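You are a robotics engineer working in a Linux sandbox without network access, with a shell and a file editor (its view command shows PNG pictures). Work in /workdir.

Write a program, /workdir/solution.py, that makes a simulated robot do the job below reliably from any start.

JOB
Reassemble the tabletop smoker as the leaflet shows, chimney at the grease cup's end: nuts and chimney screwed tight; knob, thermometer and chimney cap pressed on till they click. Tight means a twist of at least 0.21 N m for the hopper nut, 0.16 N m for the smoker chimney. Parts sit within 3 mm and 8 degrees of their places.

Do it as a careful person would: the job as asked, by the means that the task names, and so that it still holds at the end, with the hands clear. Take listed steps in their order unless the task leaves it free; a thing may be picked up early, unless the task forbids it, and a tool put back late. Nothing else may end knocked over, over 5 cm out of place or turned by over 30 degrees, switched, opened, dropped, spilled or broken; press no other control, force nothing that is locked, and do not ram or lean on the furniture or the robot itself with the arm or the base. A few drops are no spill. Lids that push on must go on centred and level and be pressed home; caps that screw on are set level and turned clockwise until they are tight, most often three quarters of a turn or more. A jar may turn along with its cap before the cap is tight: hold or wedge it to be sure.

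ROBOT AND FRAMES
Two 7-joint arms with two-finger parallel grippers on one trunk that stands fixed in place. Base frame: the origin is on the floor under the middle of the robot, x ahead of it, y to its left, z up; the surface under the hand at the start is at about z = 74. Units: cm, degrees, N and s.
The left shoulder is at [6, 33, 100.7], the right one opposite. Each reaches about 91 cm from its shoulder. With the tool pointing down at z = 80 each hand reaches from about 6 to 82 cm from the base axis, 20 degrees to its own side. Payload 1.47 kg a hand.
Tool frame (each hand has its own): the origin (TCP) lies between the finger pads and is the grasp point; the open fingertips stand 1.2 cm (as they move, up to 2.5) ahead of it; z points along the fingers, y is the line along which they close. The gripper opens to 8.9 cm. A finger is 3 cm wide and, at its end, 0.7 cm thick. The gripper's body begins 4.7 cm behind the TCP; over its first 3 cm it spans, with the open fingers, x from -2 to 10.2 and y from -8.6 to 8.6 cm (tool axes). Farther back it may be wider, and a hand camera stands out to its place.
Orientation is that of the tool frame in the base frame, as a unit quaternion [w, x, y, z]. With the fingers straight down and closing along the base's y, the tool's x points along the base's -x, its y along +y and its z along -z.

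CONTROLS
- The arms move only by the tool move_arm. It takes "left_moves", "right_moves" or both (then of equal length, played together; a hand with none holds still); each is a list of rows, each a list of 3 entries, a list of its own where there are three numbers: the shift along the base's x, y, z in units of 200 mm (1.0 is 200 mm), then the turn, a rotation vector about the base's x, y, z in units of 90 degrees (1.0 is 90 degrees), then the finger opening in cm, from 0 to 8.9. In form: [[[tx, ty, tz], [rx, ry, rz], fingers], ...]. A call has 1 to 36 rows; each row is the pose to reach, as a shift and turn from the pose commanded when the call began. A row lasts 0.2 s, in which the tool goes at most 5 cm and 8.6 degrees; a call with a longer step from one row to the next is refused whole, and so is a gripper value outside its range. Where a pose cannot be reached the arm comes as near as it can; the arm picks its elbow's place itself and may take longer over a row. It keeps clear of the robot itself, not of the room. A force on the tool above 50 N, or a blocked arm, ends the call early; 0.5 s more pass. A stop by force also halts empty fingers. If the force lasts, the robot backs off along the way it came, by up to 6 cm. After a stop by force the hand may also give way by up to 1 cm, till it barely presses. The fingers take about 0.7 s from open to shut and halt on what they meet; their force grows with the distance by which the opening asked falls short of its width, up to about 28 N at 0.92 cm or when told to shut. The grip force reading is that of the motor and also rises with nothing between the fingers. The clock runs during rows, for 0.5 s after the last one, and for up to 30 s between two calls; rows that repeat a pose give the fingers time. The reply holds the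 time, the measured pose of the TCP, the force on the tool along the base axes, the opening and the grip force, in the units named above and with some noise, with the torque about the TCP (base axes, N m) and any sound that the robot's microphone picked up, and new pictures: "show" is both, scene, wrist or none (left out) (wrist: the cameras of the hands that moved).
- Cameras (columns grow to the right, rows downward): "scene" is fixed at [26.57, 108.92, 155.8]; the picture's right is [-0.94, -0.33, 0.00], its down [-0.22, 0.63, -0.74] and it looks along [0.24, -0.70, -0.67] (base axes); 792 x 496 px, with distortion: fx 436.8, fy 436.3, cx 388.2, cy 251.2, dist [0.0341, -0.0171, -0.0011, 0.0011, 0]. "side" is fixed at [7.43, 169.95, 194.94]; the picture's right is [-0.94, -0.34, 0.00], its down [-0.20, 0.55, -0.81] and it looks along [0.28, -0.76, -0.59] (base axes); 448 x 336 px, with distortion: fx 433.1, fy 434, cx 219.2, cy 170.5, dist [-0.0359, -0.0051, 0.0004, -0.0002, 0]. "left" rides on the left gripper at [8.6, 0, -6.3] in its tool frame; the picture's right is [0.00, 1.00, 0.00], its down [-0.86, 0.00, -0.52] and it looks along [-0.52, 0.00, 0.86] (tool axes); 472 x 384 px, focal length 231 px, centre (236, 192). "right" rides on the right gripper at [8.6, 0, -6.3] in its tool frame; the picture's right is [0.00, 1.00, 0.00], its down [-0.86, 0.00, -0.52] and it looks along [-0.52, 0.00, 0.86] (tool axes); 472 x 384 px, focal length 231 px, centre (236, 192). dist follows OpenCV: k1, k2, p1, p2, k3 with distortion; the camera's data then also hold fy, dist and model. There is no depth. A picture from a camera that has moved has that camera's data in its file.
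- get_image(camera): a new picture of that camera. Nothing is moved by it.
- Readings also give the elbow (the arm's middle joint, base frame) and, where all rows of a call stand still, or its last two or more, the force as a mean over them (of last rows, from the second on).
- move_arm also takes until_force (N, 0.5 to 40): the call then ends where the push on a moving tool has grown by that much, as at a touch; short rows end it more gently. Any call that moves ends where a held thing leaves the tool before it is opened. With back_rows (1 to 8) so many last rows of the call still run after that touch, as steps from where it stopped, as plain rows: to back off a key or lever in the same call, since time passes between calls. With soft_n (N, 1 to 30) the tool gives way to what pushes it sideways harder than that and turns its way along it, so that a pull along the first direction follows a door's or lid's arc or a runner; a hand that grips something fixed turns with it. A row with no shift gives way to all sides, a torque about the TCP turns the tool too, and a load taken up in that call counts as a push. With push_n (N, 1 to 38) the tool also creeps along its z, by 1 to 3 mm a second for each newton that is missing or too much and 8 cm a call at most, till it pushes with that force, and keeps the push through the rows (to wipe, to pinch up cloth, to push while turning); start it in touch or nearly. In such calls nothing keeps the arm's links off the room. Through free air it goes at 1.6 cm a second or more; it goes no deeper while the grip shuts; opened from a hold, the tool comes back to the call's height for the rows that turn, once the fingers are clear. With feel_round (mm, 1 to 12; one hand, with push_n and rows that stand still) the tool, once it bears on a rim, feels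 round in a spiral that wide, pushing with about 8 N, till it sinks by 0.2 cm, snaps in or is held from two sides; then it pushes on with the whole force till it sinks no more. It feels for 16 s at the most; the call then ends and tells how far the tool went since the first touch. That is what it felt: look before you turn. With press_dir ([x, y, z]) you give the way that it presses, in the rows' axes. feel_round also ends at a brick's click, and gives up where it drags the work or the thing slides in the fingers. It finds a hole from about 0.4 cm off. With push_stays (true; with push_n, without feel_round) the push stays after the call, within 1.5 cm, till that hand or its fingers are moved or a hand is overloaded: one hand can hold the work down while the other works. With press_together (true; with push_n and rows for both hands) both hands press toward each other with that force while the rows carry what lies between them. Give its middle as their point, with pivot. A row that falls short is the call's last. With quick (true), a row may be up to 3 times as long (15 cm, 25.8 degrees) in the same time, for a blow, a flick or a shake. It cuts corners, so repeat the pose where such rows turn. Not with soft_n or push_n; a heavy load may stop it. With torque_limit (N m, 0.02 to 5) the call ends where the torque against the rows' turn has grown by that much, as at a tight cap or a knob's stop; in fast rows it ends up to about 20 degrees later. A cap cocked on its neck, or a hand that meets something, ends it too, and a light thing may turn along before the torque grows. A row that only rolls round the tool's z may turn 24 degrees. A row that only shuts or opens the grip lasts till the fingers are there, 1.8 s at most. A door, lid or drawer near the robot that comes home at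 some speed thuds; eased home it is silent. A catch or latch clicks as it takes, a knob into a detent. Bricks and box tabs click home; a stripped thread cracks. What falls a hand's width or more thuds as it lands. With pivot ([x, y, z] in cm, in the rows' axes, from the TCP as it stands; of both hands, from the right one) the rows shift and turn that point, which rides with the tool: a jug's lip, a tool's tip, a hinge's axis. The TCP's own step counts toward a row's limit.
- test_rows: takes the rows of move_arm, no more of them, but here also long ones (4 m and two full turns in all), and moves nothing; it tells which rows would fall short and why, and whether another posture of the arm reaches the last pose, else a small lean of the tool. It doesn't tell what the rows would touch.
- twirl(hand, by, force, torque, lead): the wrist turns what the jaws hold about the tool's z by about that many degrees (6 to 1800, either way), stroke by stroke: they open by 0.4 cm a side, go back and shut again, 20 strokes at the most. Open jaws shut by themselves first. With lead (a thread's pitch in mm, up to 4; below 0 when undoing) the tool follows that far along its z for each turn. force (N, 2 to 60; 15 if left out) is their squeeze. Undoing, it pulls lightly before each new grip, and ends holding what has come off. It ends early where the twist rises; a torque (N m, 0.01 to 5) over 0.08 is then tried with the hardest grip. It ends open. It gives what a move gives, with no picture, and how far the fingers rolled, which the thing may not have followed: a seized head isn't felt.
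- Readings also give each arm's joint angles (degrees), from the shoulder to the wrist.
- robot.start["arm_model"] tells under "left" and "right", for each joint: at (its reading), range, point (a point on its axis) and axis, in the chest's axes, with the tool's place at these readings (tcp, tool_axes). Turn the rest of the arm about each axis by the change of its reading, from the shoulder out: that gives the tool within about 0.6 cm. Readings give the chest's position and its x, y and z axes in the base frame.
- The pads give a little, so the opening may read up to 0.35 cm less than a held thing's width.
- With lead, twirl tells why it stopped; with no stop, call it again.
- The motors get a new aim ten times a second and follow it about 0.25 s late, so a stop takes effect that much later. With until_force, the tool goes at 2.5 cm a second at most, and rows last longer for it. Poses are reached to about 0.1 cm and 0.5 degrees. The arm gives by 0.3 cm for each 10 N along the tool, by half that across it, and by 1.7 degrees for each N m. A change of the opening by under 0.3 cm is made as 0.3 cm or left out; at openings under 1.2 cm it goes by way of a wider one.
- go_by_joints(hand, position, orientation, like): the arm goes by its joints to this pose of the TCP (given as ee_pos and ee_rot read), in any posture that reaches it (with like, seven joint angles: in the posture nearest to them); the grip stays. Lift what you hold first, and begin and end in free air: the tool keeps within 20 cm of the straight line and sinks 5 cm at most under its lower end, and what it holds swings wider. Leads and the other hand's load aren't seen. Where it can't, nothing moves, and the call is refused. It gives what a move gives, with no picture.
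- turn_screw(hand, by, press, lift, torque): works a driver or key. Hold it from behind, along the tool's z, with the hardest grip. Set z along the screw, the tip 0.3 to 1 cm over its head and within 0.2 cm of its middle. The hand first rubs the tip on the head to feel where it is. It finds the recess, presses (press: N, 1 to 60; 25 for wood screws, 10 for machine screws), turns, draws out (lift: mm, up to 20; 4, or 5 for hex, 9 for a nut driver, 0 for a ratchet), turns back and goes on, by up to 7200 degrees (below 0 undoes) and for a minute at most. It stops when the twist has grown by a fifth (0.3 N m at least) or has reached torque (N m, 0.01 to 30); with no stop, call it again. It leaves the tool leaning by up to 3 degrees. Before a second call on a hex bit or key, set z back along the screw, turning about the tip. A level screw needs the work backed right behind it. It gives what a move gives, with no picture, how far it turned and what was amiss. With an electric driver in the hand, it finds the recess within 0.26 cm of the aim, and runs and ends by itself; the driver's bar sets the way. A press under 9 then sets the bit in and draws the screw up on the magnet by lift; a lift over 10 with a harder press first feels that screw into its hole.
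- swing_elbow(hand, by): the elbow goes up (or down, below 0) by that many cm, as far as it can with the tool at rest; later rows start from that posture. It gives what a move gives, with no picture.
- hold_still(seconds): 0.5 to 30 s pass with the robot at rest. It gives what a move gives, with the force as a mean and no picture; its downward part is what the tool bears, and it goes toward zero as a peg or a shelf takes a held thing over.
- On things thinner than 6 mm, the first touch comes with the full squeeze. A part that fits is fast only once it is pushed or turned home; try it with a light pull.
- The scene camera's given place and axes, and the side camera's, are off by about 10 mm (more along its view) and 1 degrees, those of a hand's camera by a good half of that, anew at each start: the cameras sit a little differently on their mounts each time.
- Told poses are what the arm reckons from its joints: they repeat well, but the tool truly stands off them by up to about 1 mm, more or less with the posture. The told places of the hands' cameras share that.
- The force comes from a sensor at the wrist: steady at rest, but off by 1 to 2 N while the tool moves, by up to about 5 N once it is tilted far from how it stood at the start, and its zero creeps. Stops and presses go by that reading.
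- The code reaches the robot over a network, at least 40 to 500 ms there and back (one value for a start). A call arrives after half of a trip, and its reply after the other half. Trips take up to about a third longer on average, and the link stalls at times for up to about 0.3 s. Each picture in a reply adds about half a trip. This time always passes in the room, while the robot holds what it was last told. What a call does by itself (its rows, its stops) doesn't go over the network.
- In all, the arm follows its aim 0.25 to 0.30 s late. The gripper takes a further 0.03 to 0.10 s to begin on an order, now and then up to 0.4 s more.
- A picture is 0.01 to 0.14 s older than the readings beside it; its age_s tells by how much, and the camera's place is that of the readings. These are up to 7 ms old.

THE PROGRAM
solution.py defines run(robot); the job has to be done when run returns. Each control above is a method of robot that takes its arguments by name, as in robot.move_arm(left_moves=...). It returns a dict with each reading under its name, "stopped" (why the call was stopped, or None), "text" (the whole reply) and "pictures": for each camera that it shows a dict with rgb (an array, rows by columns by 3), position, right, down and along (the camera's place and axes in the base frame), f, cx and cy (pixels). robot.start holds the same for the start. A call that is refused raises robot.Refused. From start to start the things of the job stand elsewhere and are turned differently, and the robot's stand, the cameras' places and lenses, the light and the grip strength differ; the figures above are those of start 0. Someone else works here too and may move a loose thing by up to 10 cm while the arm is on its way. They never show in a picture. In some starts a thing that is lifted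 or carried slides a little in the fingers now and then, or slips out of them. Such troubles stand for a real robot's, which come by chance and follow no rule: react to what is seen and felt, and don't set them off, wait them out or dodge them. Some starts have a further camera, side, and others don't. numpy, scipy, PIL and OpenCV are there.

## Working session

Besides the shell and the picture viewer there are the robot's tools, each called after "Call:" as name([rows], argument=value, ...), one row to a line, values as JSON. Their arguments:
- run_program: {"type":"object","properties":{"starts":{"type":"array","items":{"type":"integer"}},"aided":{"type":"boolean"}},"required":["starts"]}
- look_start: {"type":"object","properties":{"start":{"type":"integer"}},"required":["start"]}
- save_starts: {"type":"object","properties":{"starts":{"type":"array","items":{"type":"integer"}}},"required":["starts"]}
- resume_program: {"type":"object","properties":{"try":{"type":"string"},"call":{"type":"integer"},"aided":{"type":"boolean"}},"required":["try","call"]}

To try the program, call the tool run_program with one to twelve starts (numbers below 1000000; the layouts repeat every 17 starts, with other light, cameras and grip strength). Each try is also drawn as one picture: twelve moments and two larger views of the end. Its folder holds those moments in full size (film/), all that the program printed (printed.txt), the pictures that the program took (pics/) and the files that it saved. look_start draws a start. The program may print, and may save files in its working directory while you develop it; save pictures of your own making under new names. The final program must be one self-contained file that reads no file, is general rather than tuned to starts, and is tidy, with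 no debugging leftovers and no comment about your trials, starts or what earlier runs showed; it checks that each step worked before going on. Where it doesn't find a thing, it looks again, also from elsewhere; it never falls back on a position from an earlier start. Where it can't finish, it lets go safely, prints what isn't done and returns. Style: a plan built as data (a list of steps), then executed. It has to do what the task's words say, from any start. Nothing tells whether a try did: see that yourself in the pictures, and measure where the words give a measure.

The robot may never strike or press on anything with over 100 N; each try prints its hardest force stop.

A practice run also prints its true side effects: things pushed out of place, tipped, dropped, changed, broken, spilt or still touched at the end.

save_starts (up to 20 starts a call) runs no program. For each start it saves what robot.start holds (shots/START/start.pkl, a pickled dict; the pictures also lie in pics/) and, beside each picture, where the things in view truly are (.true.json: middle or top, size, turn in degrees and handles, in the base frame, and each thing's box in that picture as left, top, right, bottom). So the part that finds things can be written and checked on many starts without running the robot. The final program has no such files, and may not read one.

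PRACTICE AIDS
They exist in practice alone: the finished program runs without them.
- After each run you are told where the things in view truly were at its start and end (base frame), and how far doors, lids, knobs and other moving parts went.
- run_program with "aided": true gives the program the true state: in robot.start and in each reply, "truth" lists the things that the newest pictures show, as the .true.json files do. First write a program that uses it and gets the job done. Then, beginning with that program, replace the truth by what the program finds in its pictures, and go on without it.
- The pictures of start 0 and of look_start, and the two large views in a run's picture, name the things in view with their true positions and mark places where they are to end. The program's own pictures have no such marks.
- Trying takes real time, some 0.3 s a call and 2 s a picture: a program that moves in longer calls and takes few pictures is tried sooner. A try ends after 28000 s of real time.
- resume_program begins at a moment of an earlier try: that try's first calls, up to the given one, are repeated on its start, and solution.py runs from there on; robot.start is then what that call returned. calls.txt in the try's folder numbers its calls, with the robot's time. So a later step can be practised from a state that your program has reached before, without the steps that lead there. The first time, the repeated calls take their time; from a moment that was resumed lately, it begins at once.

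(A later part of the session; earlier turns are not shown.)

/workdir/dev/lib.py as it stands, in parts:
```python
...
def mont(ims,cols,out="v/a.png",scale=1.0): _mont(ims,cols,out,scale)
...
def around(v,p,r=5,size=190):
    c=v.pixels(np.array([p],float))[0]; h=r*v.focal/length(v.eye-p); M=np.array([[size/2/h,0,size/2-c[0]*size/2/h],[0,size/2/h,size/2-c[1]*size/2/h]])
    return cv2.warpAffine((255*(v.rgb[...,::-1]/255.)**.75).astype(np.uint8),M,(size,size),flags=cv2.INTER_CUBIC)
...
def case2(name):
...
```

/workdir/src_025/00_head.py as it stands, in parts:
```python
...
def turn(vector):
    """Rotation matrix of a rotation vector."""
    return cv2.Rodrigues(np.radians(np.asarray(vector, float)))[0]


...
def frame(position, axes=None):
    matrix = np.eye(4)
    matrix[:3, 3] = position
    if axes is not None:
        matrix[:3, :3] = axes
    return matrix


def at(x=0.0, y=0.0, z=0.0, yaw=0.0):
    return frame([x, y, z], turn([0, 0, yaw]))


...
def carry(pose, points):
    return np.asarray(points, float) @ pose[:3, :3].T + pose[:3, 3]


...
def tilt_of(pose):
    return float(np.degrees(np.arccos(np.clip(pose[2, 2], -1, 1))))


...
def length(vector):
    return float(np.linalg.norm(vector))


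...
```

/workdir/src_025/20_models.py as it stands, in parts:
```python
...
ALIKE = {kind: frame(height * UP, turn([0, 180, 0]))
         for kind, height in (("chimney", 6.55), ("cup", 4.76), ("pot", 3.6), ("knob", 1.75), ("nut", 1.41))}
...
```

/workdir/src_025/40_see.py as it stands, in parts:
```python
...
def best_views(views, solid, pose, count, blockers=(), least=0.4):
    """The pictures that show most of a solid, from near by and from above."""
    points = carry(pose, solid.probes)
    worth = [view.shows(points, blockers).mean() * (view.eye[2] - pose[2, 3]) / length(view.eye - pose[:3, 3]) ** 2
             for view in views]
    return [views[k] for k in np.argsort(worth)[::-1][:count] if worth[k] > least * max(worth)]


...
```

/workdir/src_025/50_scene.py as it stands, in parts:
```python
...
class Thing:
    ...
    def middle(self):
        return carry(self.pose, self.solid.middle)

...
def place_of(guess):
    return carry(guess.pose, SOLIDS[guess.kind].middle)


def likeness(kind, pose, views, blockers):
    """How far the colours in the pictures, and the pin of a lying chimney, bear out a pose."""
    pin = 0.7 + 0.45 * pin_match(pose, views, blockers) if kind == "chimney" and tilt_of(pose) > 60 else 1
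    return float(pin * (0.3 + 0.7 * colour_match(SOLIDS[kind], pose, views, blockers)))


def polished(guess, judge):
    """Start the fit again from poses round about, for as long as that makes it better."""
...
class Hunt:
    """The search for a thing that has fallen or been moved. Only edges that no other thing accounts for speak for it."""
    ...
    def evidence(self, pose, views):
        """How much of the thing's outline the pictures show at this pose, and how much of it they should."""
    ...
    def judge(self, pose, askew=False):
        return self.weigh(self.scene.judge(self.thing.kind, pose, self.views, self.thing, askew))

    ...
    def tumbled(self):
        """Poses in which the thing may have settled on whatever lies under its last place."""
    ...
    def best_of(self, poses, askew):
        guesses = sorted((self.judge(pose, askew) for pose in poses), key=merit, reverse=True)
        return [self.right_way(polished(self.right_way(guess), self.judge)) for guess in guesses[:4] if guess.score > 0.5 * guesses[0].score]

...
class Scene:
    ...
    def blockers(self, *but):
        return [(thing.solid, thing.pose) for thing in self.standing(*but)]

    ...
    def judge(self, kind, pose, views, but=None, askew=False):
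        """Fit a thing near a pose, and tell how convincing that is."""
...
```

```bash
cd /workdir; export OMP_NUM_THREADS=1; sed -i "s#sorted(glob.glob('/workdir/runs/019_start\*')+glob.glob('/workdir/runs/02\[23\]_start\*'))#sorted(glob.glob('/workdir/runs/025_start*'))#" dev/mk2.py; python -m dev.mk2; sed -n '/^def pinch/,/^class Router/p' src/60_plan.py; sed -n 140,163p src/20_models.py; grep -n '"plate"\|"pot"\|"smoker"' src/20_models.py
```

```text
104_0 knob [3] 1 t9 z74 | 104_1 fan [3] 1 t0 z74 | 104_2 cup [3] 1 t0 z74 | 104_3 pot [3] 1 t7 z78 | 104_4 baffle [3] 1 t0 z74 | 104_5 hood [3] 1 t0 z74 | 104_6 thermometer [3] 1 t0 z74 | 105_0 knob [3] 1 t0 z74 | 105_1 knob [3, 7] 1 t0 z74 | 105_2 fan [3] 1 t0 z74 | 105_3 nut [3] 1 t90 z75 | 105_4 guard [3] 1 t0 z74 | 105_5 guard [3] 1 t0 z74 | 105_6 pot [3] 1 t0 z74 | 105_7 baffle [3] 1 t37 z81 | 105_8 grate [3] 1 t0 z74 | 106_0 knob [3] 1 t0 z74 | 106_1 fan [3] 1 t5 z74 | 106_2 motor [3] 1 t0 z74 | 106_3 auger [3, 7, 17, 24, 3, 11] 2 ? | 107_0 fan [3] 1 t0 z74 | 107_1 motor [3] 1 t0 z74 | 107_2 auger [3] 1 t144 z75 | 107_3 hopper [3] 1 t0 z74 | 107_4 guard [3] 1 t0 z74 | 107_5 cover [3] 1 t0 z74 | 107_6 cup [3, 9] 1 t90 z76 | 107_7 plate [3] 1 t0 z74 | 107_8 grate [3] 1 t0 z74 | 107_9 grate [3] 1 t27 z88 | 107_10 grate [3] 1 t0 z74 | 108_0 fan [3] 1 t90 z75 | 108_1 motor [3] 1 t0 z74 | 108_2 pot [3] 1 t0 z74 | 108_3 plate [3, 7, 17, 20, 3, 7, 17, 20] 0 ? | 108_4 baffle [3] 0 ? | 109_0 fan [3] 1 t90 z75 | 109_1 motor [3] 1 t0 z74 | 109_2 pot [3] 1 t0 z74 | 109_3 plate [3] 1 t18 z78 | 109_4 pan [3] 1 t0 z74 | 109_5 thermometer [3] 1 t58 z94 | 109_6 chimney [3] 1 t90 z76 | 110_0 knob [3] 1 t180 z76 | 110_1 fan [3] 1 t0 z74 | 110_2 hopper [3] 1 t0 z74 | 110_3 cup [3] 1 t1 z78 | 110_4 pot [3] 1 t7 z78 | 110_5 baffle [3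] 1 t0 z74 | 110_6 hood [3] 1 t51 z81 | 110_7 hood [3] 1 t2 z87 | 110_8 thermometer [3] 1 t180 z78 | 111_0 fan [3] 1 t90 z75 | 111_1 motor [3] 1 t0 z74 | 111_2 hopper [3] 1 t0 z74 | 111_3 cup [3] 1 t90 z76 | 111_4 plate [3] 1 t0 z74 | 111_5 baffle [3] 1 t0 z74 | 111_6 hood [3, 7, 17, 20, 3] 0 ? | 112_0 fan [3] 1 t0 z74 | 112_1 motor [3] 1 t0 z74 | 112_2 pot [3] 1 t0 z74 | 112_3 plate [3, 3, 3, 3] 0 ? | 112_4 baffle [3] 1 t6 z77 | 113_0 knob [3] 1 t0 z74 | 113_1 fan [3] 1 t0 z74 | 113_2 cup [3] 1 t0 z74 | 113_3 pot [3] 10 ? | 113_4 baffle [3] 0 ? | 114_0 knob [3] 1 t0 z74 | 114_1 fan [3] 1 t0 z74 | 114_2 cup [3] 1 t1 z74 | 114_3 pot [3, 7, 19, 24] 1 t90 z80 | 114_4 baffle [3] 1 t1 z74 | 115_0 fan [3, 7] 1 t91 z75 | 115_1 motor [3] 1 t0 z74 | 115_2 pot [3] 1 t0 z74 | 115_3 plate [3, 7, 17, 20, 3, 7, 17, 20] 0 ? | def pinch(width, low, high, yaws=ALL_ROUND, x=0.0, leans=(0,), rest=UPRIGHT, cost=0.0, tilt_cost=0.0):
    """Tool poses in a part's frame whose pads hold the stretch from low to high; at yaw 0 they close along y."""
    pad = box_points((-1.5, 0, fingertip(width) - 3.5), (1.5, 0, fingertip(width)), 0.1)
    tools, costs = [], []
    for pitch in PITCHES:
        points = pad @ tool_axes(0, pitch).T
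        height = low - points[:, 2].min()
        tool = frame([-points[points[:, 2] + height < high, 0].mean(), 0, height], tool_axes(0, pitch))
        for yaw, lean in itertools.product(yaws, leans):
            leaning = frame((high - width / 2) * UP, turn([lean, 0, 0])) @ at(z=width / 2 - high)
            tools.append(inverse(rest) @ at(x, yaw=yaw) @ leaning @ tool)
            costs.append(cost + tilt_cost * np.hypot(pitch, lean))
    return Pinch(width, carry(inverse(rest), [x, 0, (low + high) / 2]), np.array(tools), np.array(costs))


GRIPS = {
    "knob": [pinch(2.95, 0.35, 1.8)],
    "fan": [pinch(2.0, 3.2, 5.6, ALONG_Y), pinch(5.55, 3.2, 5.6, ALONG_X, cost=1.5)],
    "motor": [pinch(4.0, 2.15, 4.3, ALONG_X), pinch(3.8, 2.3, 4.5, ALONG_Y, cost=0.5)],
    "auger": [pinch(2.48, low, 1.25, ALONG_Y, x, cost=abs(x) / 3 + low + 0.7) for x in (0, -1.1, 1.1, -2.2, 2.2) for low in (-0.7, -0.3)],
    "hopper": [pinch(0.28, 6.7, 9.1, ALONG_X, x) for x in (5.35, -5.35)],
    "nut": [pinch(2.9, 0.3, 1.45)],
    "guard": [pinch(0.39, 0.65, 2.4, ALONG_X), pinch(3.2, 0.65, 2.4, ALONG_Y, cost=2)],
    "cover": [pinch(2.33, 1.15, 2.9)],
    "cup": [pinch(4.35, 3.0, 4.8)],
    "pot": [pinch(5.58, 1.6, 3.6)],
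    "plate": [pinch(1.0, 2.3, 3.9)],
    "baffle": [pinch(0.39, 5.1, 6.25, ALONG_Y), pinch(4.0, 5.1, 6.25, ALONG_X, cost=2)],
    "pan": [pinch(0.39, 0.55, 1.8, ALONG_Y), pinch(6.0, 0.55, 1.8, ALONG_X, cost=2)],
    "grate": [pinch(0.39, 0.7, 2.4, ALONG_X), pinch(3.4, 0.7, 2.4, ALONG_Y, cost=2)],
    "hood": [pinch(1.36, 8.4, 10.66, ALONG_Y, leans=PITCHES, tilt_cost=0.18)],
    "thermometer": [pinch(4.2, 2.7, 3.7)],
    "chimney": [pinch(3.6, 4.0, 6.5)],
    "cap": [pinch(1.97, 1.3, 2.36)],
}
# The flanks by which a fallen part can be held at any angle: their distance, the stretch of height that they span,
# the ways of closing on them, half their breadth, and how far they lie off the part's middle.
Flanks = namedtuple("Flanks", "width low high yaws breadth aside", defaults=(ALL_ROUND, 0.0, (0, 0)))
FLANKS = {
    "knob": [Flanks(2.95, 0.1, 1.5)],
    "fan": [Flanks(5.55, 0.6, 5.0, ALONG_X, 0.8)],
    "motor": [Flanks(4.62, 0.1, 1.7, ALONG_X, 2.0), Flanks(5.02, 0.1, 1.7, ALONG_Y, 1.8)],
    "nut": [Flanks(2.9, 0.4, 1.4)],
    "guard": [Flanks(7.45, 0.0, 0.3, ALONG_Y, 1.2)],
    "cup": [Flanks(4.35, 0.5, 4.5)],
    "pot": [Flanks(5.58, 0.3, 3.4)],
    "plate": [Flanks(4.86, 0.0, 0.32)],
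    "baffle": [Flanks(4.0, 5.1, 6.2, ALONG_X, 0.1)] + [Flanks(0.2, 0.4, 4.0, ALONG_Y, 5.5, (0, k * 4.86)) for k in SIGNS],
    "hopper": [Flanks(0.28, 7.3, 9.0, yaws, 2.5, k * np.array(aside)) for yaws, aside in ((ALONG_X, (5.35, 0)), (ALONG_Y, (0, 4.35))) for k in SIGNS],
    "thermometer": [Flanks(4.2, 2.8, 3.6), Flanks(0.5, 0.1, 2.3)],
    "chimney": [Flanks(3.6, 1.0, 6.3)],
    "cap": [Flanks(5.22, 0.0, 0.12), Flanks(1.97, 1.4, 2.3)],
}


def swivel(flanks, pose, step):
    """Tool poses, every `step` degrees about the closing axis, that come from above to the flanks of a part."""
    width, low, high, yaws, breadth, aside = flanks
    centre = np.array([*aside, (low + high) / 2])
    turns = np.array([at(*centre, yaw) for yaw in (range(0, 360, 2 * step) if yaws is ALL_ROUND else yaws)])
    marks = np.mgrid[-breadth:breadth + 0.01:0.2, 0:1, low:high + 0.01:0.1].reshape(3, -1).T - centre * UP
    tips = np.array([[x, 0, z] for x in np.arange(-2.3, 2.4, 0.575) for z in np.r_[-4:-1.5, -1.2:1.3:0.4, 0.2]])
    shifts = np.array([frame(tip - fingertip(width) * UP) for tip in tips])
    tools, costs = [], []
    for pitch in range(-180, 180, step):
        spots = marks @ tool_axes(0, pitch) - tips[:, None]
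        held = ((np.abs(spots[..., 0]) < 1.35) & (spots[..., 2] < -0.2) & (spots[..., 2] > -3.4)).sum(1)
        share = np.minimum(held / min(len(marks), 20 + 50 * breadth), 1)
        firsts, firm = turns @ frame([0, 0, 0], tool_axes(0, pitch)), share > 0.4
        firsts = firsts[((pose @ firsts)[:, 2, 2] < -0.4) & (np.abs((pose @ firsts)[:, 2, 1]) < 0.33)]
        tools.append((firsts[:, None] @ shifts[firm]).reshape(-1, 4, 4))
        costs.append(np.tile(4 * (1 - share[firm]) + np.linalg.norm(tips[firm], axis=1) / 4, len(firsts)))
    return Pinch(width, centre, np.concatenate(tools), np.concatenate(costs))


class Router:

# How each thing may rest on the table, and after how many degrees of yaw it looks the same (0: always).
UPRIGHT = np.eye(4)
ROUND = ("knob", "nut", "cup", "pot", "plate", "thermometer", "chimney", "cap")
RESTS = {kind: [(UPRIGHT, 0 if kind in ROUND else 180)] for kind in SHAPES}
RESTS.update({kind: [(UPRIGHT, 360)] for kind in ("smoker", "hood")})
RESTS["leaflet"] = [(at(yaw=-40), 80)]
RESTS["chimney"].append(toppled("chimney", 90))
RESTS["auger"] = [(at(z=height), 180) for height in (1.3, 1.65, 2.0)]
# Further ways in which a part may lie after a fall.
FALLEN = {kind: [toppled(kind, 90)] for kind in ("cup", "pot", "knob", "nut")}
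FALLEN.update({
    "thermometer": [toppled("thermometer", 57), (toppled("thermometer", 180)[0], 0)],
    "cap": [toppled("cap", 126), (toppled("cap", 180)[0], 0)],
    "plate": [toppled("plate", 118)],
    "fan": [toppled("fan", 90, 90)],
    "motor": [toppled("motor", 97), toppled("motor", 104, 90), toppled("motor", 180)],
    "guard": [toppled("guard", 155)],
    "baffle": [toppled("baffle", 90), toppled("baffle", 90, 90)],
    "hopper": [toppled("hopper", 41, 90), toppled("hopper", 90)]})
# Turns after which a part looks much the same.
ALIKE = {kind: frame(height * UP, turn([0, 180, 0]))
         for kind, height in (("chimney", 6.55), ("cup", 4.76), ("pot", 3.6), ("knob", 1.75), ("nut", 1.41))}
ALIKE.update(hood=at(yaw=180), auger=frame([0, 0, 0], turn([180, 0, 0])))
87:    "smoker": smoker_base(),
105:    "pot": beaker(2.8, 3.6, 0.2),
106:    "plate": lathe(DARK, [(0, 0), (2.43, 0), (2.43, 0.32), (0.5, 0.32), (0.5, 3.9), (0, 3.9)]),
143:ROUND = ("knob", "nut", "cup", "pot", "plate", "thermometer", "chimney", "cap")
145:RESTS.update({kind: [(UPRIGHT, 360)] for kind in ("smoker", "hood")})
150:FALLEN = {kind: [toppled(kind, 90)] for kind in ("cup", "pot", "knob", "nut")}
154:    "plate": [toppled("plate", 118)],
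162:         for kind, height in (("chimney", 6.55), ("cup", 4.76), ("pot", 3.6), ("knob", 1.75), ("nut", 1.41))}
```

```bash
cd /workdir; export OMP_NUM_THREADS=1 OPENBLAS_NUM_THREADS=1; grep '^#' runs/025_start112/log.txt | grep -vE '^# (SLIDE|HOST|STROKE|CREEP|FOUND|gap|SYNC|CHECK)' | sed -n "/DROP plate/,/GAVEUP/p" | cut -c3-110 | head -24; grep -h "TRUTH ('plate" runs/025_start115/log.txt runs/025_start109/log.txt | head -5; sed -n '/^def smoker_base/,/^SHAPES/p' src/20_models.py; cat > dev/y4.py <<'EOF'
from dev.lib import *
ims=[]
for nm,c,tl in (('108_3',[48.3,9.6,79.5],14),('112_3',[48.0,20.0,79.4],14),('115_3',[43.1,18.0,79.4],14)):
    K=case2(nm); sc,th=K.scene,K.thing; th.lost=True; vs=K.stages[1][1] if nm!='112_3' else K.stages[0][1]+K.stages[1][1]
    p=at(*c[:2],c[2]-1.95)
    ims+=[around(v,np.array(c)-[0,0,1],6,300) for v in best_views(vs,th.solid,p,4,sc.blockers(),0)]
mont(ims,4)
EOF
python -m dev.y4
```

```text
DROP plate row 15/17 [49.5 20.2 90.9] smoker [55.1 19.1]
TROUBLE the plate slipped out of the fingers
TRUTH ('plate', [48.7, 20.2, 79.6], -57.0, 17)
FIND plate 0.51 [48.6 20.2 79.5] 15 True
CONFIRM 0.48 -> 0.49 [48.7 20.2 79.6] 16
FIND plate 0.49 [48.7 20.2 79.6] 16 True
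CONFIRM 0.48 -> 0.49 [48.7 20.2 79.6] 16
CONFIRM 0.47 -> 0.50 [48.7 20.2 79.6] 16
FIND plate 0.5 [48.7 20.2 79.6] 16 True
CONFIRM 0.45 -> 0.50 [48.7 20.2 79.5] 15
FIND plate 0.5 [48.7 20.2 79.5] 15 True
TROUBLE too many hunts for the plate
TROUBLE too many hunts for the plate
GAVEUP too many hunts for the plate
# TRUTH ('plate', [43.3, 18.2, 79.5], 87.0, 14)
# TRUTH ('plate', [50.5, 10.6, 79.6], 137.0, 18)
# TRUTH ('plate', [55.0, 13.8, 79.4], -135.0, 0)
def smoker_base():
    skins = fence(DARK, 26.62, 18.62, 0.36, 2.28, 13.44, 1.17) + block(DARK, 26.5, 18.5, 2.3, 2.9, radius=1.17)
    for k in SIGNS:
        skins += block(STEEL, 24.7, 0.75, 11.3, 11.6, at(0, k * 8.575))
        skins += block(STEEL, 1.1, 12, 9.2, 9.5, at(k * 12.4))
        skins += block(STEEL, 13.14, 0.34, 2.9, 3.6, at(0, k * 5.4))
        skins += block(DARK, 18.4, 7.67, 2.3, 6.85, at(22.55, k * 6.89))
        skins += lathe(STEEL, [(0.68, 6.85), (0.68, 13.9), (0.4, 13.9), (0.4, 16), (0.25, 16.2), (0, 16.2)],
                       at(19.5, k * 9.2), 16)
        skins += block(STEEL, 0.6, 1.55, 4, 5.4, at(19.5 + k * 4.5))
        for j in SIGNS:
            skins += block(STEEL, 0.34, 1.4, 2.9, 3.6, at(j * 6.4, k * 4.54))
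            skins += block(STEEL, 0.6, 0.45, 4, 6.65, at(19.5 + k * 4.5, j))
    skins += block(DARK, 1.09, 6.1, 2.3, 6.85, at(13.9)) + block(DARK, 7.19, 6.1, 2.3, 6.85, at(28.15))
    skins += block(DARK, 10.1, 6.1, 2.3, 4, at(19.5))
    skins += lathe(DARK, [(3.15, 2.9), (3.15, 3.5), (2.9, 3.5), (2.9, 2.9)]) + block(DARK, 9.7, 2.05, 2.9, 3.3, at(8.15))
    skins += fence(STEEL, 5.45, 5.85, 0.25, 6.85, 7.95, 0.5, at(28.3))
    skins += fence(STEEL, 6.42, 2.8, 0.25, 6.85, 8.17, 0.5, at(28.3, 8.2))
    skins += rod(STEEL, 0.27, 6.85, 8.05, at(28.3, -7.3))
    return skins + lathe(DARK, [(0, 2.37), (2.7, 2.37), (2.7, 4.55), (2.4, 4.55), (2.4, 2.7), (0, 2.7)], at(-16.8))


def beaker(radius, height, wall):
    inner = radius - wall
    return lathe(STEEL, [(0, 0), (radius - 0.15, 0), (radius, 0.15), (radius, height), (inner, height), (inner, wall), (0, wall)])


def grille(colour, width, depth, high, rim, bar, pitch, fin):
    skins = fence(colour, width, depth, rim, 0, high, 0.68) + block(colour, bar, fin, high, 2.4)
    return skins + sum((block(colour, bar, depth - 2 * rim, 0, high, at(k * pitch)) for k in range(-3, 4)), [])


def auger():
    section = [(0.28, 0.11), (1.24, 0.11), (1.24, -0.11), (0.28, -0.11)]
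    flight = [[r * heading(z * 200) + (z + dz) * UP for r, dz in section] for z in np.linspace(-3.65, 3.65, 57)]
    return rod(STEEL, 0.32, -4.93, 4.93, ON_SIDE) + loft(STEEL, flight, ON_SIDE)


def hopper():
    skins = loft(RED, [outline(0, 7.7, 6.0, 0.7), outline(0, 8.3, 6.6, 1), outline(4.05, 11.02, 9, 1.9),
                       outline(9, 11.02, 9, 1.9), outline(9, 10.38, 8.4, 1.6), outline(6.07, 10.38, 8.4, 1.6),
                       outline(6.07, 9.14, 7.25, 0.96), outline(4.05, 9.14, 7.25, 0.96)])
    for k in SIGNS:
        skins += block(RED, 3.18, 6.3, 6.57, 7.04, at(0, k * 7.65))
        skins += lathe(RED, [(0.5, 7.04), (0.49, 7.06), (0.48, 7.04)], at(0, k * 9.2), 16)
    return skins


def hood():
    skins = loft(RED, capped([outline(0.5, 26.56, 18.56), outline(3.48, 26.56, 18.56), outline(6.68, 26.56, 11.63)]))
    skins += lathe(STEEL, [(2.28, 6.68), (2.28, 7.95), (1.85, 7.95), (1.85, 6.68)], at(9.2, -1.2))
    skins += lathe(STEEL, [(0.92, 6.68), (0.92, 7.08), (0.28, 7.08), (0.28, 6.68)], at(-8.8, 1.2))
    arch = [(3.5, 6.68), (3.5, 9), (3.2, 9.7), (2.5, 10)]
    return skins + pipe(DARK, 0.66, [(-x, z) for x, z in arch] + arch[::-1])


def hand(gap, margin=0.0):
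    """The fingers and the front of the gripper's body, in the tool's frame."""
    tip = fingertip(gap) + margin
    skins = block(DARK, 7, 15, -8, -5.4 + margin, at(-0.7))
    for k in SIGNS:
        def section(z, width, inner, outer):
            return outline(z, width + 2 * margin, outer - inner + 2 * margin) + [0, k * (gap + inner + outer) / 2, 0]
        skins += loft(DARK, capped([section(tip - 3.9 - margin, 3.2, 0, 1.1), section(tip, 3.1, 0, 0.7)]))
        skins += loft(DARK, capped([section(tip - 7.5, 3, 0.5, 4.1), section(tip - 4.9, 3, 0.4, 3.6),
                                    section(tip - 3.9 - margin, 3, 0.3, 2.2)]))
    return skins


def fingertip(gap):
    """How far the fingertips stand ahead of the TCP."""
    return np.sqrt(5.5 ** 2 - (gap / 2 - 0.894) ** 2) - 3.004


SHAPES = {
```

View /workdir/v/a.png

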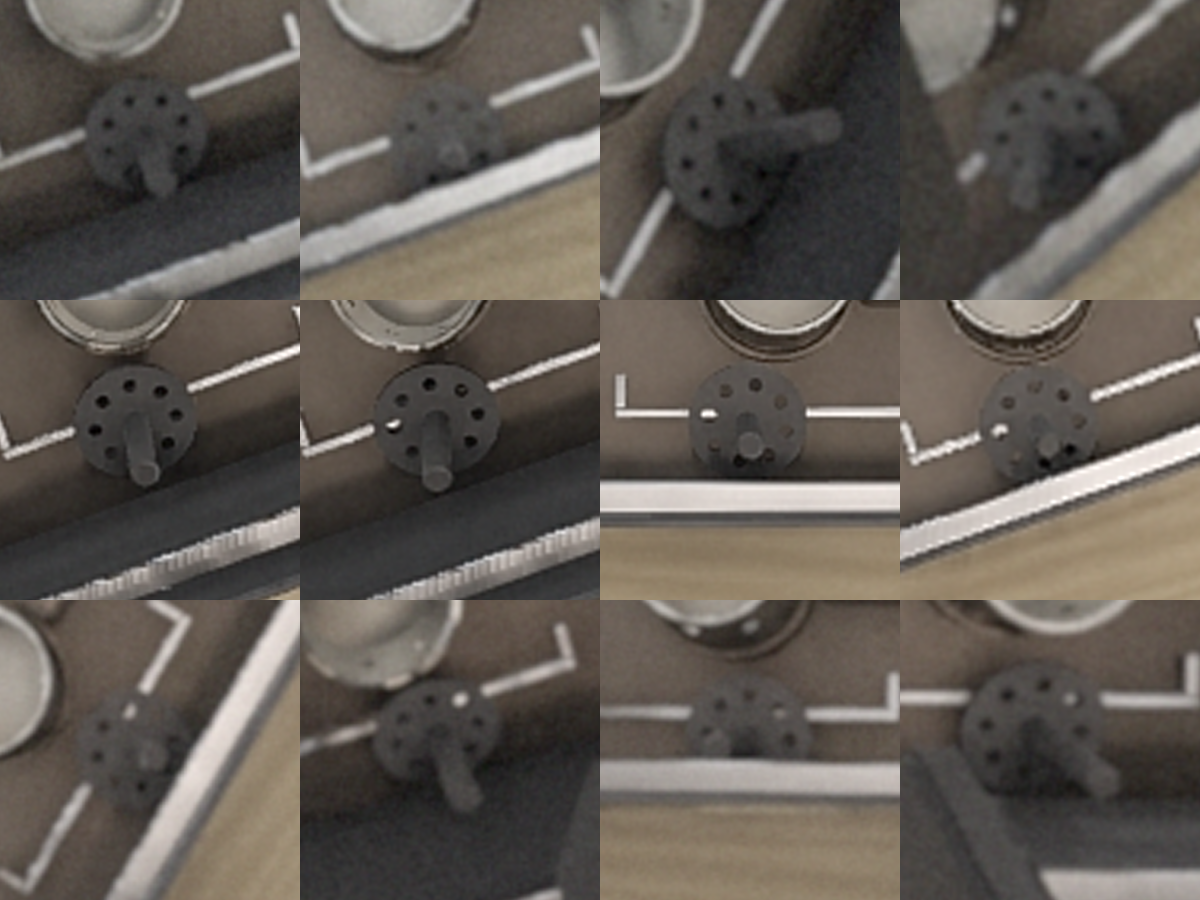

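```bash
cd /workdir; export OMP_NUM_THREADS=1 OPENBLAS_NUM_THREADS=1; sed -n '/^class Router/,/def poke/p' src/60_plan.py; sed -n '/^def effort/,/^def /p' src/60_plan.py
```

```text
class Router:
    """Chooses the arm and the grip for a part, and a place on the table to change them."""

    def __init__(self, scene, arms, thing):
        self.scene, self.arms, self.thing = scene, arms, thing
        self.relief, self.lying = Relief(scene.blockers(thing)), tilt_of(thing.plain_pose) > 70
        self.hands, self.slacks, self.taking = [], [], []
        if thing.holder:
            self.add(thing.holder, thing.pinch._replace(tools=thing.grip[None], costs=np.zeros(1)), [0.0], [OPEN_BY])
        else:
            self.own = Relief([(thing.solid, thing.pose)])
        for arm, grips in itertools.product(arms, GRIPS[thing.kind]):
            self.add(arm, grips, *self.reaching(arm, grips))
        for step, count, needed in ((10, np.inf, self.lying), (2, 60, True)):
            if needed and not thing.holder and (min(self.taking) > 8 or step == 10):
                for arm, flanks in itertools.product(arms, FLANKS.get(thing.kind, [])):
                    grips = swivel(flanks, thing.plain_pose, step)
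                    costs, slacks = self.reaching(arm, grips)
                    best = np.argsort(costs + grips.costs)[:min(count, np.isfinite(costs).sum())]
                    self.add(arm, grips._replace(tools=grips.tools[best], costs=grips.costs[best]), costs[best], slacks[best])
        self.taking = np.array(self.taking)
        self.columns = [(arm, grips, tool) for arm, grips in self.hands for tool in grips.tools]
        self.costs = np.concatenate([grips.costs for _, grips in self.hands])

    def add(self, arm, grips, costs, slacks):
        """Each arm and grip is a column, with the cost of getting the part into the hand that way."""
        self.hands.append((arm, grips))
        self.taking += list(costs)
        self.slacks += list(slacks)

    def reaching(self, arm, grips):
        """What it costs to take the part with each of these grips, and how much wider the fingers open for it."""
        if self.thing.holder:
            return np.full(len(grips.tools), np.inf), np.full(len(grips.tools), OPEN_BY)
        tools = self.thing.plain_pose @ grips.tools
        wide, narrow = (effort(arm, tools, grips.width, slack, 1, self.relief, self.own) for slack in (OPEN_BY, LET_GO_BY))
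        costs = np.minimum(wide, narrow + 2) * (1 + min(len(self.thing.shunned), 2))
        for failed in self.thing.shunned:
            costs += 4 * ramp(np.linalg.norm((grips.tools - failed)[:, :3] * [3, 3, 3, 1], axis=(1, 2)), 3, 0)
        return costs, np.where(wide < narrow + 2, OPEN_BY, LET_GO_BY)

    def efforts(self, poses, slack, rise):
        """One row for each pose of the part, one column for each arm and grip."""
        return np.concatenate([effort(arm, np.array(poses)[:, None] @ grips.tools, grips.width, slack, rise, self.relief)
                               for arm, grips in self.hands], 1)

    def cheapest(self, costs, goals):
        row, column = np.unravel_index(costs.argmin(), costs.shape)
        return self.move(costs[row, column], column, goals[row])

    def move(self, cost, column, goal):
        arm, grips, tool = self.columns[column]
        return Move(cost, arm, grips, tool, grips.width + self.slacks[column], goal)

    def room(self, level):
        """For each cell the distance to the table's edge, or to anything that stands above this level."""
        free = (self.relief.maps[Relief.EXACT] <= level).reshape(self.relief.size).astype(np.uint8)
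        corners = (self.scene.table - WORKSPACE[0]) / Relief.CELL
        free &= cv2.fillPoly(np.zeros_like(free), [corners[:, ::-1].astype(np.int32)], 1)
        return cv2.distanceTransform(free, cv2.DIST_L2, 5) * Relief.CELL

    def spots(self, rest):
        """Free places on the table for the part, in this way of resting."""
        room = self.room(TABLE)[::8, ::8] - np.linalg.norm(carry(rest, self.thing.solid.vertices)[:, :2], axis=1).max()
        cells = np.argwhere(room > min(1.5, room.max() - 0.1))
        places = WORKSPACE[0] + 8 * Relief.CELL * cells
        reach = np.array([np.linalg.norm(places - arm.shoulder[:2], axis=1) for arm in self.arms])
        order = np.argsort(np.abs(reach - 48).min(0) / 4 + reach.max(0) / 6 - np.minimum(room[tuple(cells.T)], 7))
        chosen = []
        for place in places[order]:
            if len(chosen) < 14 and all(length(place - other) > 7 for other in chosen):
                chosen.append(place)
        return np.array([at(*place, self.scene.level, yaw) @ rest for place in chosen
                         for yaw in range(0, 360, 20 if self.thing.kind != "hood" else 30)])

    def distances(self, spots):
        return np.linalg.norm(spots[:, :2, 3] - self.thing.pose[:2, 3], axis=1) / 40

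    def righting(self):
        """The move that puts a fallen part on a free spot: upright, or else on its side, or else as it is."""
        solid, taking, options = self.thing.solid, self.taking + self.costs, []
        pitches = np.arange(-60, 61, 10)
        puts = np.array([frame([0, 0, 0], tool_axes(0, pitch)) for pitch in pitches])
        columns = np.flatnonzero(np.isfinite(taking))
        if not len(columns):
            return Move(np.inf, *[None] * 5)
        poses = puts[:, None] @ np.linalg.inv([self.columns[k][2] for k in columns])
        lowest = np.array([(some[:, 2, :3] @ solid.vertices.T).min(1) + some[:, 2, 3] for some in poses])
        room = np.array([(puts[:, 2, :3] @ hand_points(grips.width).T).min(1) for _, grips in self.hands])
        room = np.repeat(room, [len(grips.tools) for _, grips in self.hands], 0)[columns].T - lowest
        tilts = np.degrees(np.arccos(np.clip(poses[..., 2, 2], -1, 1)))
        steady = tilts < 0.75 * tipping_angle(solid)
        side = min([89] + [tilt_of(rest) + 8 for rest, _ in FALLEN.get(self.thing.kind, [])])
        halfway = np.minimum(12 + np.abs(tilts - side) / 2 + 99 * (tilts > side + 16), 30 + np.abs(tilts - tilt_of(self.thing.pose)))
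        costs = taking[columns] + np.where(steady, 2 * (tilts > 3) + tilts / 10, halfway)
        costs += np.where(room > -0.6, 2 * ramp(room, 0.6, 0.2) + 8 * ramp(room, 0.2, -0.6) + np.abs(pitches[:, None]) / 20, np.inf)
        for k, n in zip(*np.unravel_index(np.argsort(costs, None)[:12], costs.shape)):
            arm, grips, tool = self.columns[columns[n]]
            rest = resting(solid, at(yaw=180 - bearing(poses[k, n, :3, 2])) @ poses[k, n])
            spots = self.spots(shifted(rest, max(0.25 - room[k, n], 0) * UP))
            total = costs[k, n] + self.distances(spots) + effort(arm, spots @ tool, grips.width, OPEN_BY, HOVER, self.relief)
            if not steady[k, n]:
                again = np.array([frame(spot[:3, 3] * [1, 1, 0] + (TABLE + 4) * UP, tool_axes(bearing(spot[:3, 2]), -50)) for spot in spots])
                total += np.min([effort(other, again, grips.width, OPEN_BY, HOVER, self.relief) for other in self.arms], 0)
            options.append(self.move(total.min(), columns[n], spots[total.argmin()]))
        return min(options, key=score_of)

    def aside(self):
        """The move that puts the part on a free spot within easy reach."""
        if self.lying:
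            return self.righting()
        spots = self.spots(RESTS[self.thing.kind][0][0])
        return self.cheapest(self.taking + self.efforts(spots, OPEN_BY, HOVER), spots)

    def route(self, goals, rise):
        """The move to one of the goals, or else to a spot on the table from which they are reached."""
        if self.lying:
            return self.righting()
        taking, putting = self.taking, self.efforts(goals, LET_GO_BY, rise) + self.costs
        move = self.cheapest(taking + putting, goals)
        if move.cost > 6:
            spots = self.spots(RESTS[self.thing.kind][0][0])
            there = self.efforts(spots, OPEN_BY, HOVER)
            onward = (there + putting.min(0)).min(1)
            move = min(move, self.cheapest(taking + there + (onward + self.distances(spots) + 4)[:, None], spots), key=score_of)
        return min(move, self.righting(), key=score_of) if move.cost > 14 and tilt_of(self.thing.plain_pose) > 20 else move

    def sweep(self):
        """The cost, the arm, the first pose and the shift of shut fingertips that push the part out of a tight place."""
        thing, options = self.thing, [(np.inf, None, None, None)]
        blades = pinch(0, 0.4, 1.2, ALONG_X + ALONG_Y, leans=(0, 18, -18)).tools
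        points, floor = carry(thing.pose, thing.solid.dust[::7]), carry(thing.pose, thing.solid.vertices)[:, 2].min()
        room = self.room(floor + 0.8).ravel()
        for arm, yaw, far, behind in itertools.product(self.arms, range(0, 360, 15), (5, 10), (2.1, 3.5)):
            way = heading(yaw)
            rooms = room[self.relief.cells(points + np.linspace(0, far, 11)[:, None, None] * way)]
            if (rooms == 0).mean(1).max() <= (rooms[0] == 0).mean() + 0.01 and rooms[-1].min() > rooms[0].min() + 1:
                tools = at(*(thing.middle + way * (((points - thing.middle) @ way).min() - behind))[:2], floor, yaw) @ blades
                shifts = [share * (far + behind - 1) * way for share in (0.33, 0.67, 1)]
                costs = np.max([effort(arm, tools, 0, 0, HOVER, self.relief, self.own)]
                               + [effort(arm, frame(shift) @ tools, 0, 0, HOVER, self.relief) for shift in shifts], 0)
                options.append((costs.min() + far / 5 - 1.5 * min(rooms[-1].min(), 6), arm, tools[costs.argmin()], shifts[-1]))
        return min(options, key=score_of)

    def poke(self):
def effort(arm, tools, width, slack, rise, relief, own=None):
    """How hard it is to come down from `rise` to each pose, with the fingers wider by `slack`, and to close them to
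    `width`; `own` is the relief of the part to be gripped."""
    tilts = np.degrees(np.arccos(np.clip(-tools[..., 2, 2], -1, 1)))
    cost = np.maximum(arm.strain(tools), arm.strain(tools + frame(rise * UP) - np.eye(4)))
    cost += tilts / 20 + 0.25 * (tilts > 6) + 0.3 * arm.parked
    within, tip = np.isfinite(cost), fingertip(width)
    tools = tools[within]
    pad, points = box_points((-1.5, width / 2 + 0.1, tip), (1.5, width / 2 + 0.6, tip), 0.5), hand_points(width + slack)
    rear = points[:, 2] < tip - 4
    fingers = relief.depths(tools, np.r_[points[~rear], pad, pad * [1, -1, 1]].astype(np.float32))
    body = relief.depths(tools, points[rear])
    free = (np.maximum(fingers, body)[Relief.EXACT] < -0.1) & (relief.forearm_depth(arm, tools) < 0)
    if own:
        entries = np.where(np.abs(tools[:, 2:3, 1:2]) > 0.33, withdrawn(tools), tools)
        free[free] = np.maximum(own.depths(entries[free], points), own.depths(tools[free], points[rear]))[Relief.EXACT] < 0
    risk, tight = np.zeros(len(tools)), free & (body[Relief.CLOSE] > -0.1)
    for shift in JITTER:
        risk[tight] += (relief.depths(shift @ tools[tight], points[rear])[Relief.EXACT] > 0) / len(JITTER)
        tight &= risk < 0.5
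    cost[within] += np.where(free & (risk < 0.5), 3 * ramp(fingers[Relief.CLOSE], -0.2, 0.3) + ramp(fingers[Relief.NEAR], -0.2, 0.5)
                             + 3 * ramp(body[Relief.NEAR], -1.5, 0.5) + 2 * (body[Relief.CLOSE] > -0.1) + 30 * risk, np.inf)
    return cost


def cleared(arm, path, body, relief):
```

```bash
cd /workdir; export OMP_NUM_THREADS=1 OPENBLAS_NUM_THREADS=1; cat > dev/y5.py <<'EOF'
from dev.lib import *
for nm,c in (('108_3',[48.3,9.6,79.5]),('115_3',[43.3,18.2,79.5])):
    K=case2(nm); sc,th=K.scene,K.thing; th.lost=True
    p=frame(c,turn([0,-14,0]))@frame(-th.solid.middle); print(nm,'last',th.middle.round(1),'radius',th.solid.radius)
    for n in (0,1,3):
        h=Hunt(sc,th,K.stages[n][1]); g=polished(h.judge(p,True),h.judge); vs=best_views(h.views,th.solid,g.pose,6,h.blockers,.05)
        print('  ',len(h.views),'%.2f'%g.score,place_of(g).round(1),round(tilt_of(g.pose)),'like %.2f'%likeness('plate',g.pose,vs,h.blockers),h.evidence(g.pose,vs).round(2))
    h=Hunt(sc,th,K.stages[0][1]); t=time.time(); ps=h.tumbled(); print('  tumbled',sorted(round(length(carry(q,th.solid.middle)-c),1) for q in ps)[:5],[(round(g.score,2),place_of(g).round(1).tolist()) for g in h.best_of(ps,True)],time.time()-t)
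EOF
cat > dev/y6.py <<'EOF'
from dev.lib import *
def both(sc,th,vs,p):
    h=Hunt(sc,th,vs); g=h.judge(p,True); o=h.judge(g.pose@ALIKE[th.kind],True); v=best_views(vs,th.solid,g.pose,6,h.blockers,.05); out=[]
    for w in sorted((g,o),key=lambda w:tilt_of(w.pose)):
        e=h.evidence(w.pose,v); out.append('t%.0f %.2f sur %.2f/%.1f'%(tilt_of(w.pose),w.score,e@[likeness(w.kind,w.pose,v,h.blockers),-.27],e[1]))
    return ' | '.join(out)
for nm in '113_3 104_3 110_4 110_0 110_3 104_0 114_2 68_0 84_2 97_0 72_0 98_0'.split():
    K=case2(nm); sc,th=K.scene,K.thing; th.lost=True
    print(nm,th.kind,'find',both(sc,th,K.stages[-1][1],K.takes[0][0]))
    for p,vs in K.takes[:2]: print('      take',both(sc,th,vs+K.stages[-1][1],p))
EOF
(python -m dev.y5 > /tmp/y0.txt 2>&1 & python -m dev.y6 > /tmp/y1.txt 2>&1; wait); cat /tmp/y0.txt /tmp/y1.txt
```

```text
108_3 last [49.   9.3 76. ] radius 2.4439218750000005
   3 0.34 [48.3  9.6 79.5] 13 like 0.96 [1.25 3.57]
   7 0.38 [48.3  9.6 79.4] 12 like 0.98 [2.72 7.11]
   20 0.40 [48.3  9.6 79.4] 12 like 0.99 [2.99 7.41]
  tumbled [1.7, 1.8, 1.8, 1.9, 1.9] [(0.25, [50.1, 9.9, 80.3]), (0.2, [49.6, 8.3, 82.2]), (0.2, [49.9, 9.1, 82.4]), (0.22, [49.7, 8.9, 82.0])] 15.122021436691284
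115_3 last [45.  18.2 75.9] radius 2.4439218750000005
   3 0.34 [43.3 18.2 79.4] 12 like 0.97 [1.45 4.17]
   7 0.33 [43.3 18.2 79.4] 12 like 0.98 [2.19 6.41]
   20 0.36 [43.3 18.2 79.4] 12 like 0.98 [2.72 7.43]
  tumbled [1.7, 1.9, 1.9, 2.0, 2.0] [(0.21, [44.4, 18.5, 82.0]), (0.21, [44.3, 18.4, 81.6]), (0.23, [44.4, 18.5, 81.9]), (0.19, [44.5, 18.4, 82.0])] 16.266417741775513
113_3 pot find t7 0.47 sur 1.22/6.2 | t172 0.43 sur 0.73/4.4
      take t7 0.41 sur 1.86/13.5 | t173 0.44 sur 1.62/9.7
      take t7 0.43 sur 2.10/12.8 | t173 0.39 sur 1.04/8.8
104_3 pot find t7 0.64 sur 2.60/7.0 | t172 0.58 sur 1.56/5.1
      take t7 0.59 sur 4.61/14.3 | t173 0.55 sur 3.03/11.0
110_4 pot find t7 0.68 sur 2.44/6.0 | t173 0.64 sur 1.56/4.2
      take t7 0.63 sur 4.73/13.1 | t173 0.59 sur 3.14/9.7
110_0 knob find t0 0.48 sur 1.04/5.0 | t179 0.60 sur 1.39/4.2
      take t2 0.47 sur 1.97/9.8 | t178 0.64 sur 3.02/8.2
110_3 cup find t1 0.63 sur 2.10/5.8 | t179 0.54 sur 1.21/4.4
      take t1 0.61 sur 4.11/12.0 | t179 0.52 sur 2.41/9.7
104_0 knob find t10 0.55 sur 1.33/4.8 | t172 0.41 sur 0.57/4.1
      take t9 0.60 sur 3.27/9.8 | t173 0.44 sur 1.32/7.7
114_2 cup find t1 0.45 sur 0.49/2.7 | t173 0.35 sur 0.19/1.8
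      take t1 0.55 sur 1.91/7.0 | t179 0.48 sur 1.13/5.3
68_0 pot find t1 0.54 sur 1.52/5.6 | t179 0.48 sur 0.94/4.4
      take t1 0.57 sur 4.01/13.3 | t179 0.53 sur 2.62/10.0
84_2 pot find t1 0.55 sur 1.92/6.8 | t179 0.45 sur 0.83/4.7
      take t1 0.46 sur 2.58/13.3 | t180 0.47 sur 1.89/9.7
97_0 pot find t1 0.62 sur 2.23/6.3 | t177 0.53 sur 1.18/4.6
      take t0 0.65 sur 4.81/12.5 | t177 0.59 sur 2.90/9.1
72_0 cup find t0 0.60 sur 2.43/7.2 | t179 0.49 sur 1.23/5.6
      take t0 0.57 sur 4.30/14.3 | t180 0.48 sur 2.39/11.6
98_0 knob find t0 0.60 sur 1.78/5.3 | t170 0.53 sur 1.23/4.7
      take t1 0.63 sur 4.24/11.6 | t179 0.51 sur 2.30/9.5
```

```bash
cd /workdir && ls && wc -l src/*.py && cat final.sh build.sh
```

```text
build.sh
dev
final.sh
old
pics
runs
shots
solution.py
src
src_014
src_017
src_018
src_018b
src_019
src_022
src_023
src_025
start0
tools
v
   106 src/00_head.py
   124 src/10_mesh.py
   163 src/20_models.py
   162 src/30_arm.py
   372 src/40_see.py
   482 src/50_scene.py
   392 src/60_plan.py
   577 src/70_job.py
  2378 total
cat src/[0-8]*.py | grep -v '^ *LOG\.' > ${1:-solution.py}
cat src/[0-8]*.py dev/log.py $1 > solution.py
```

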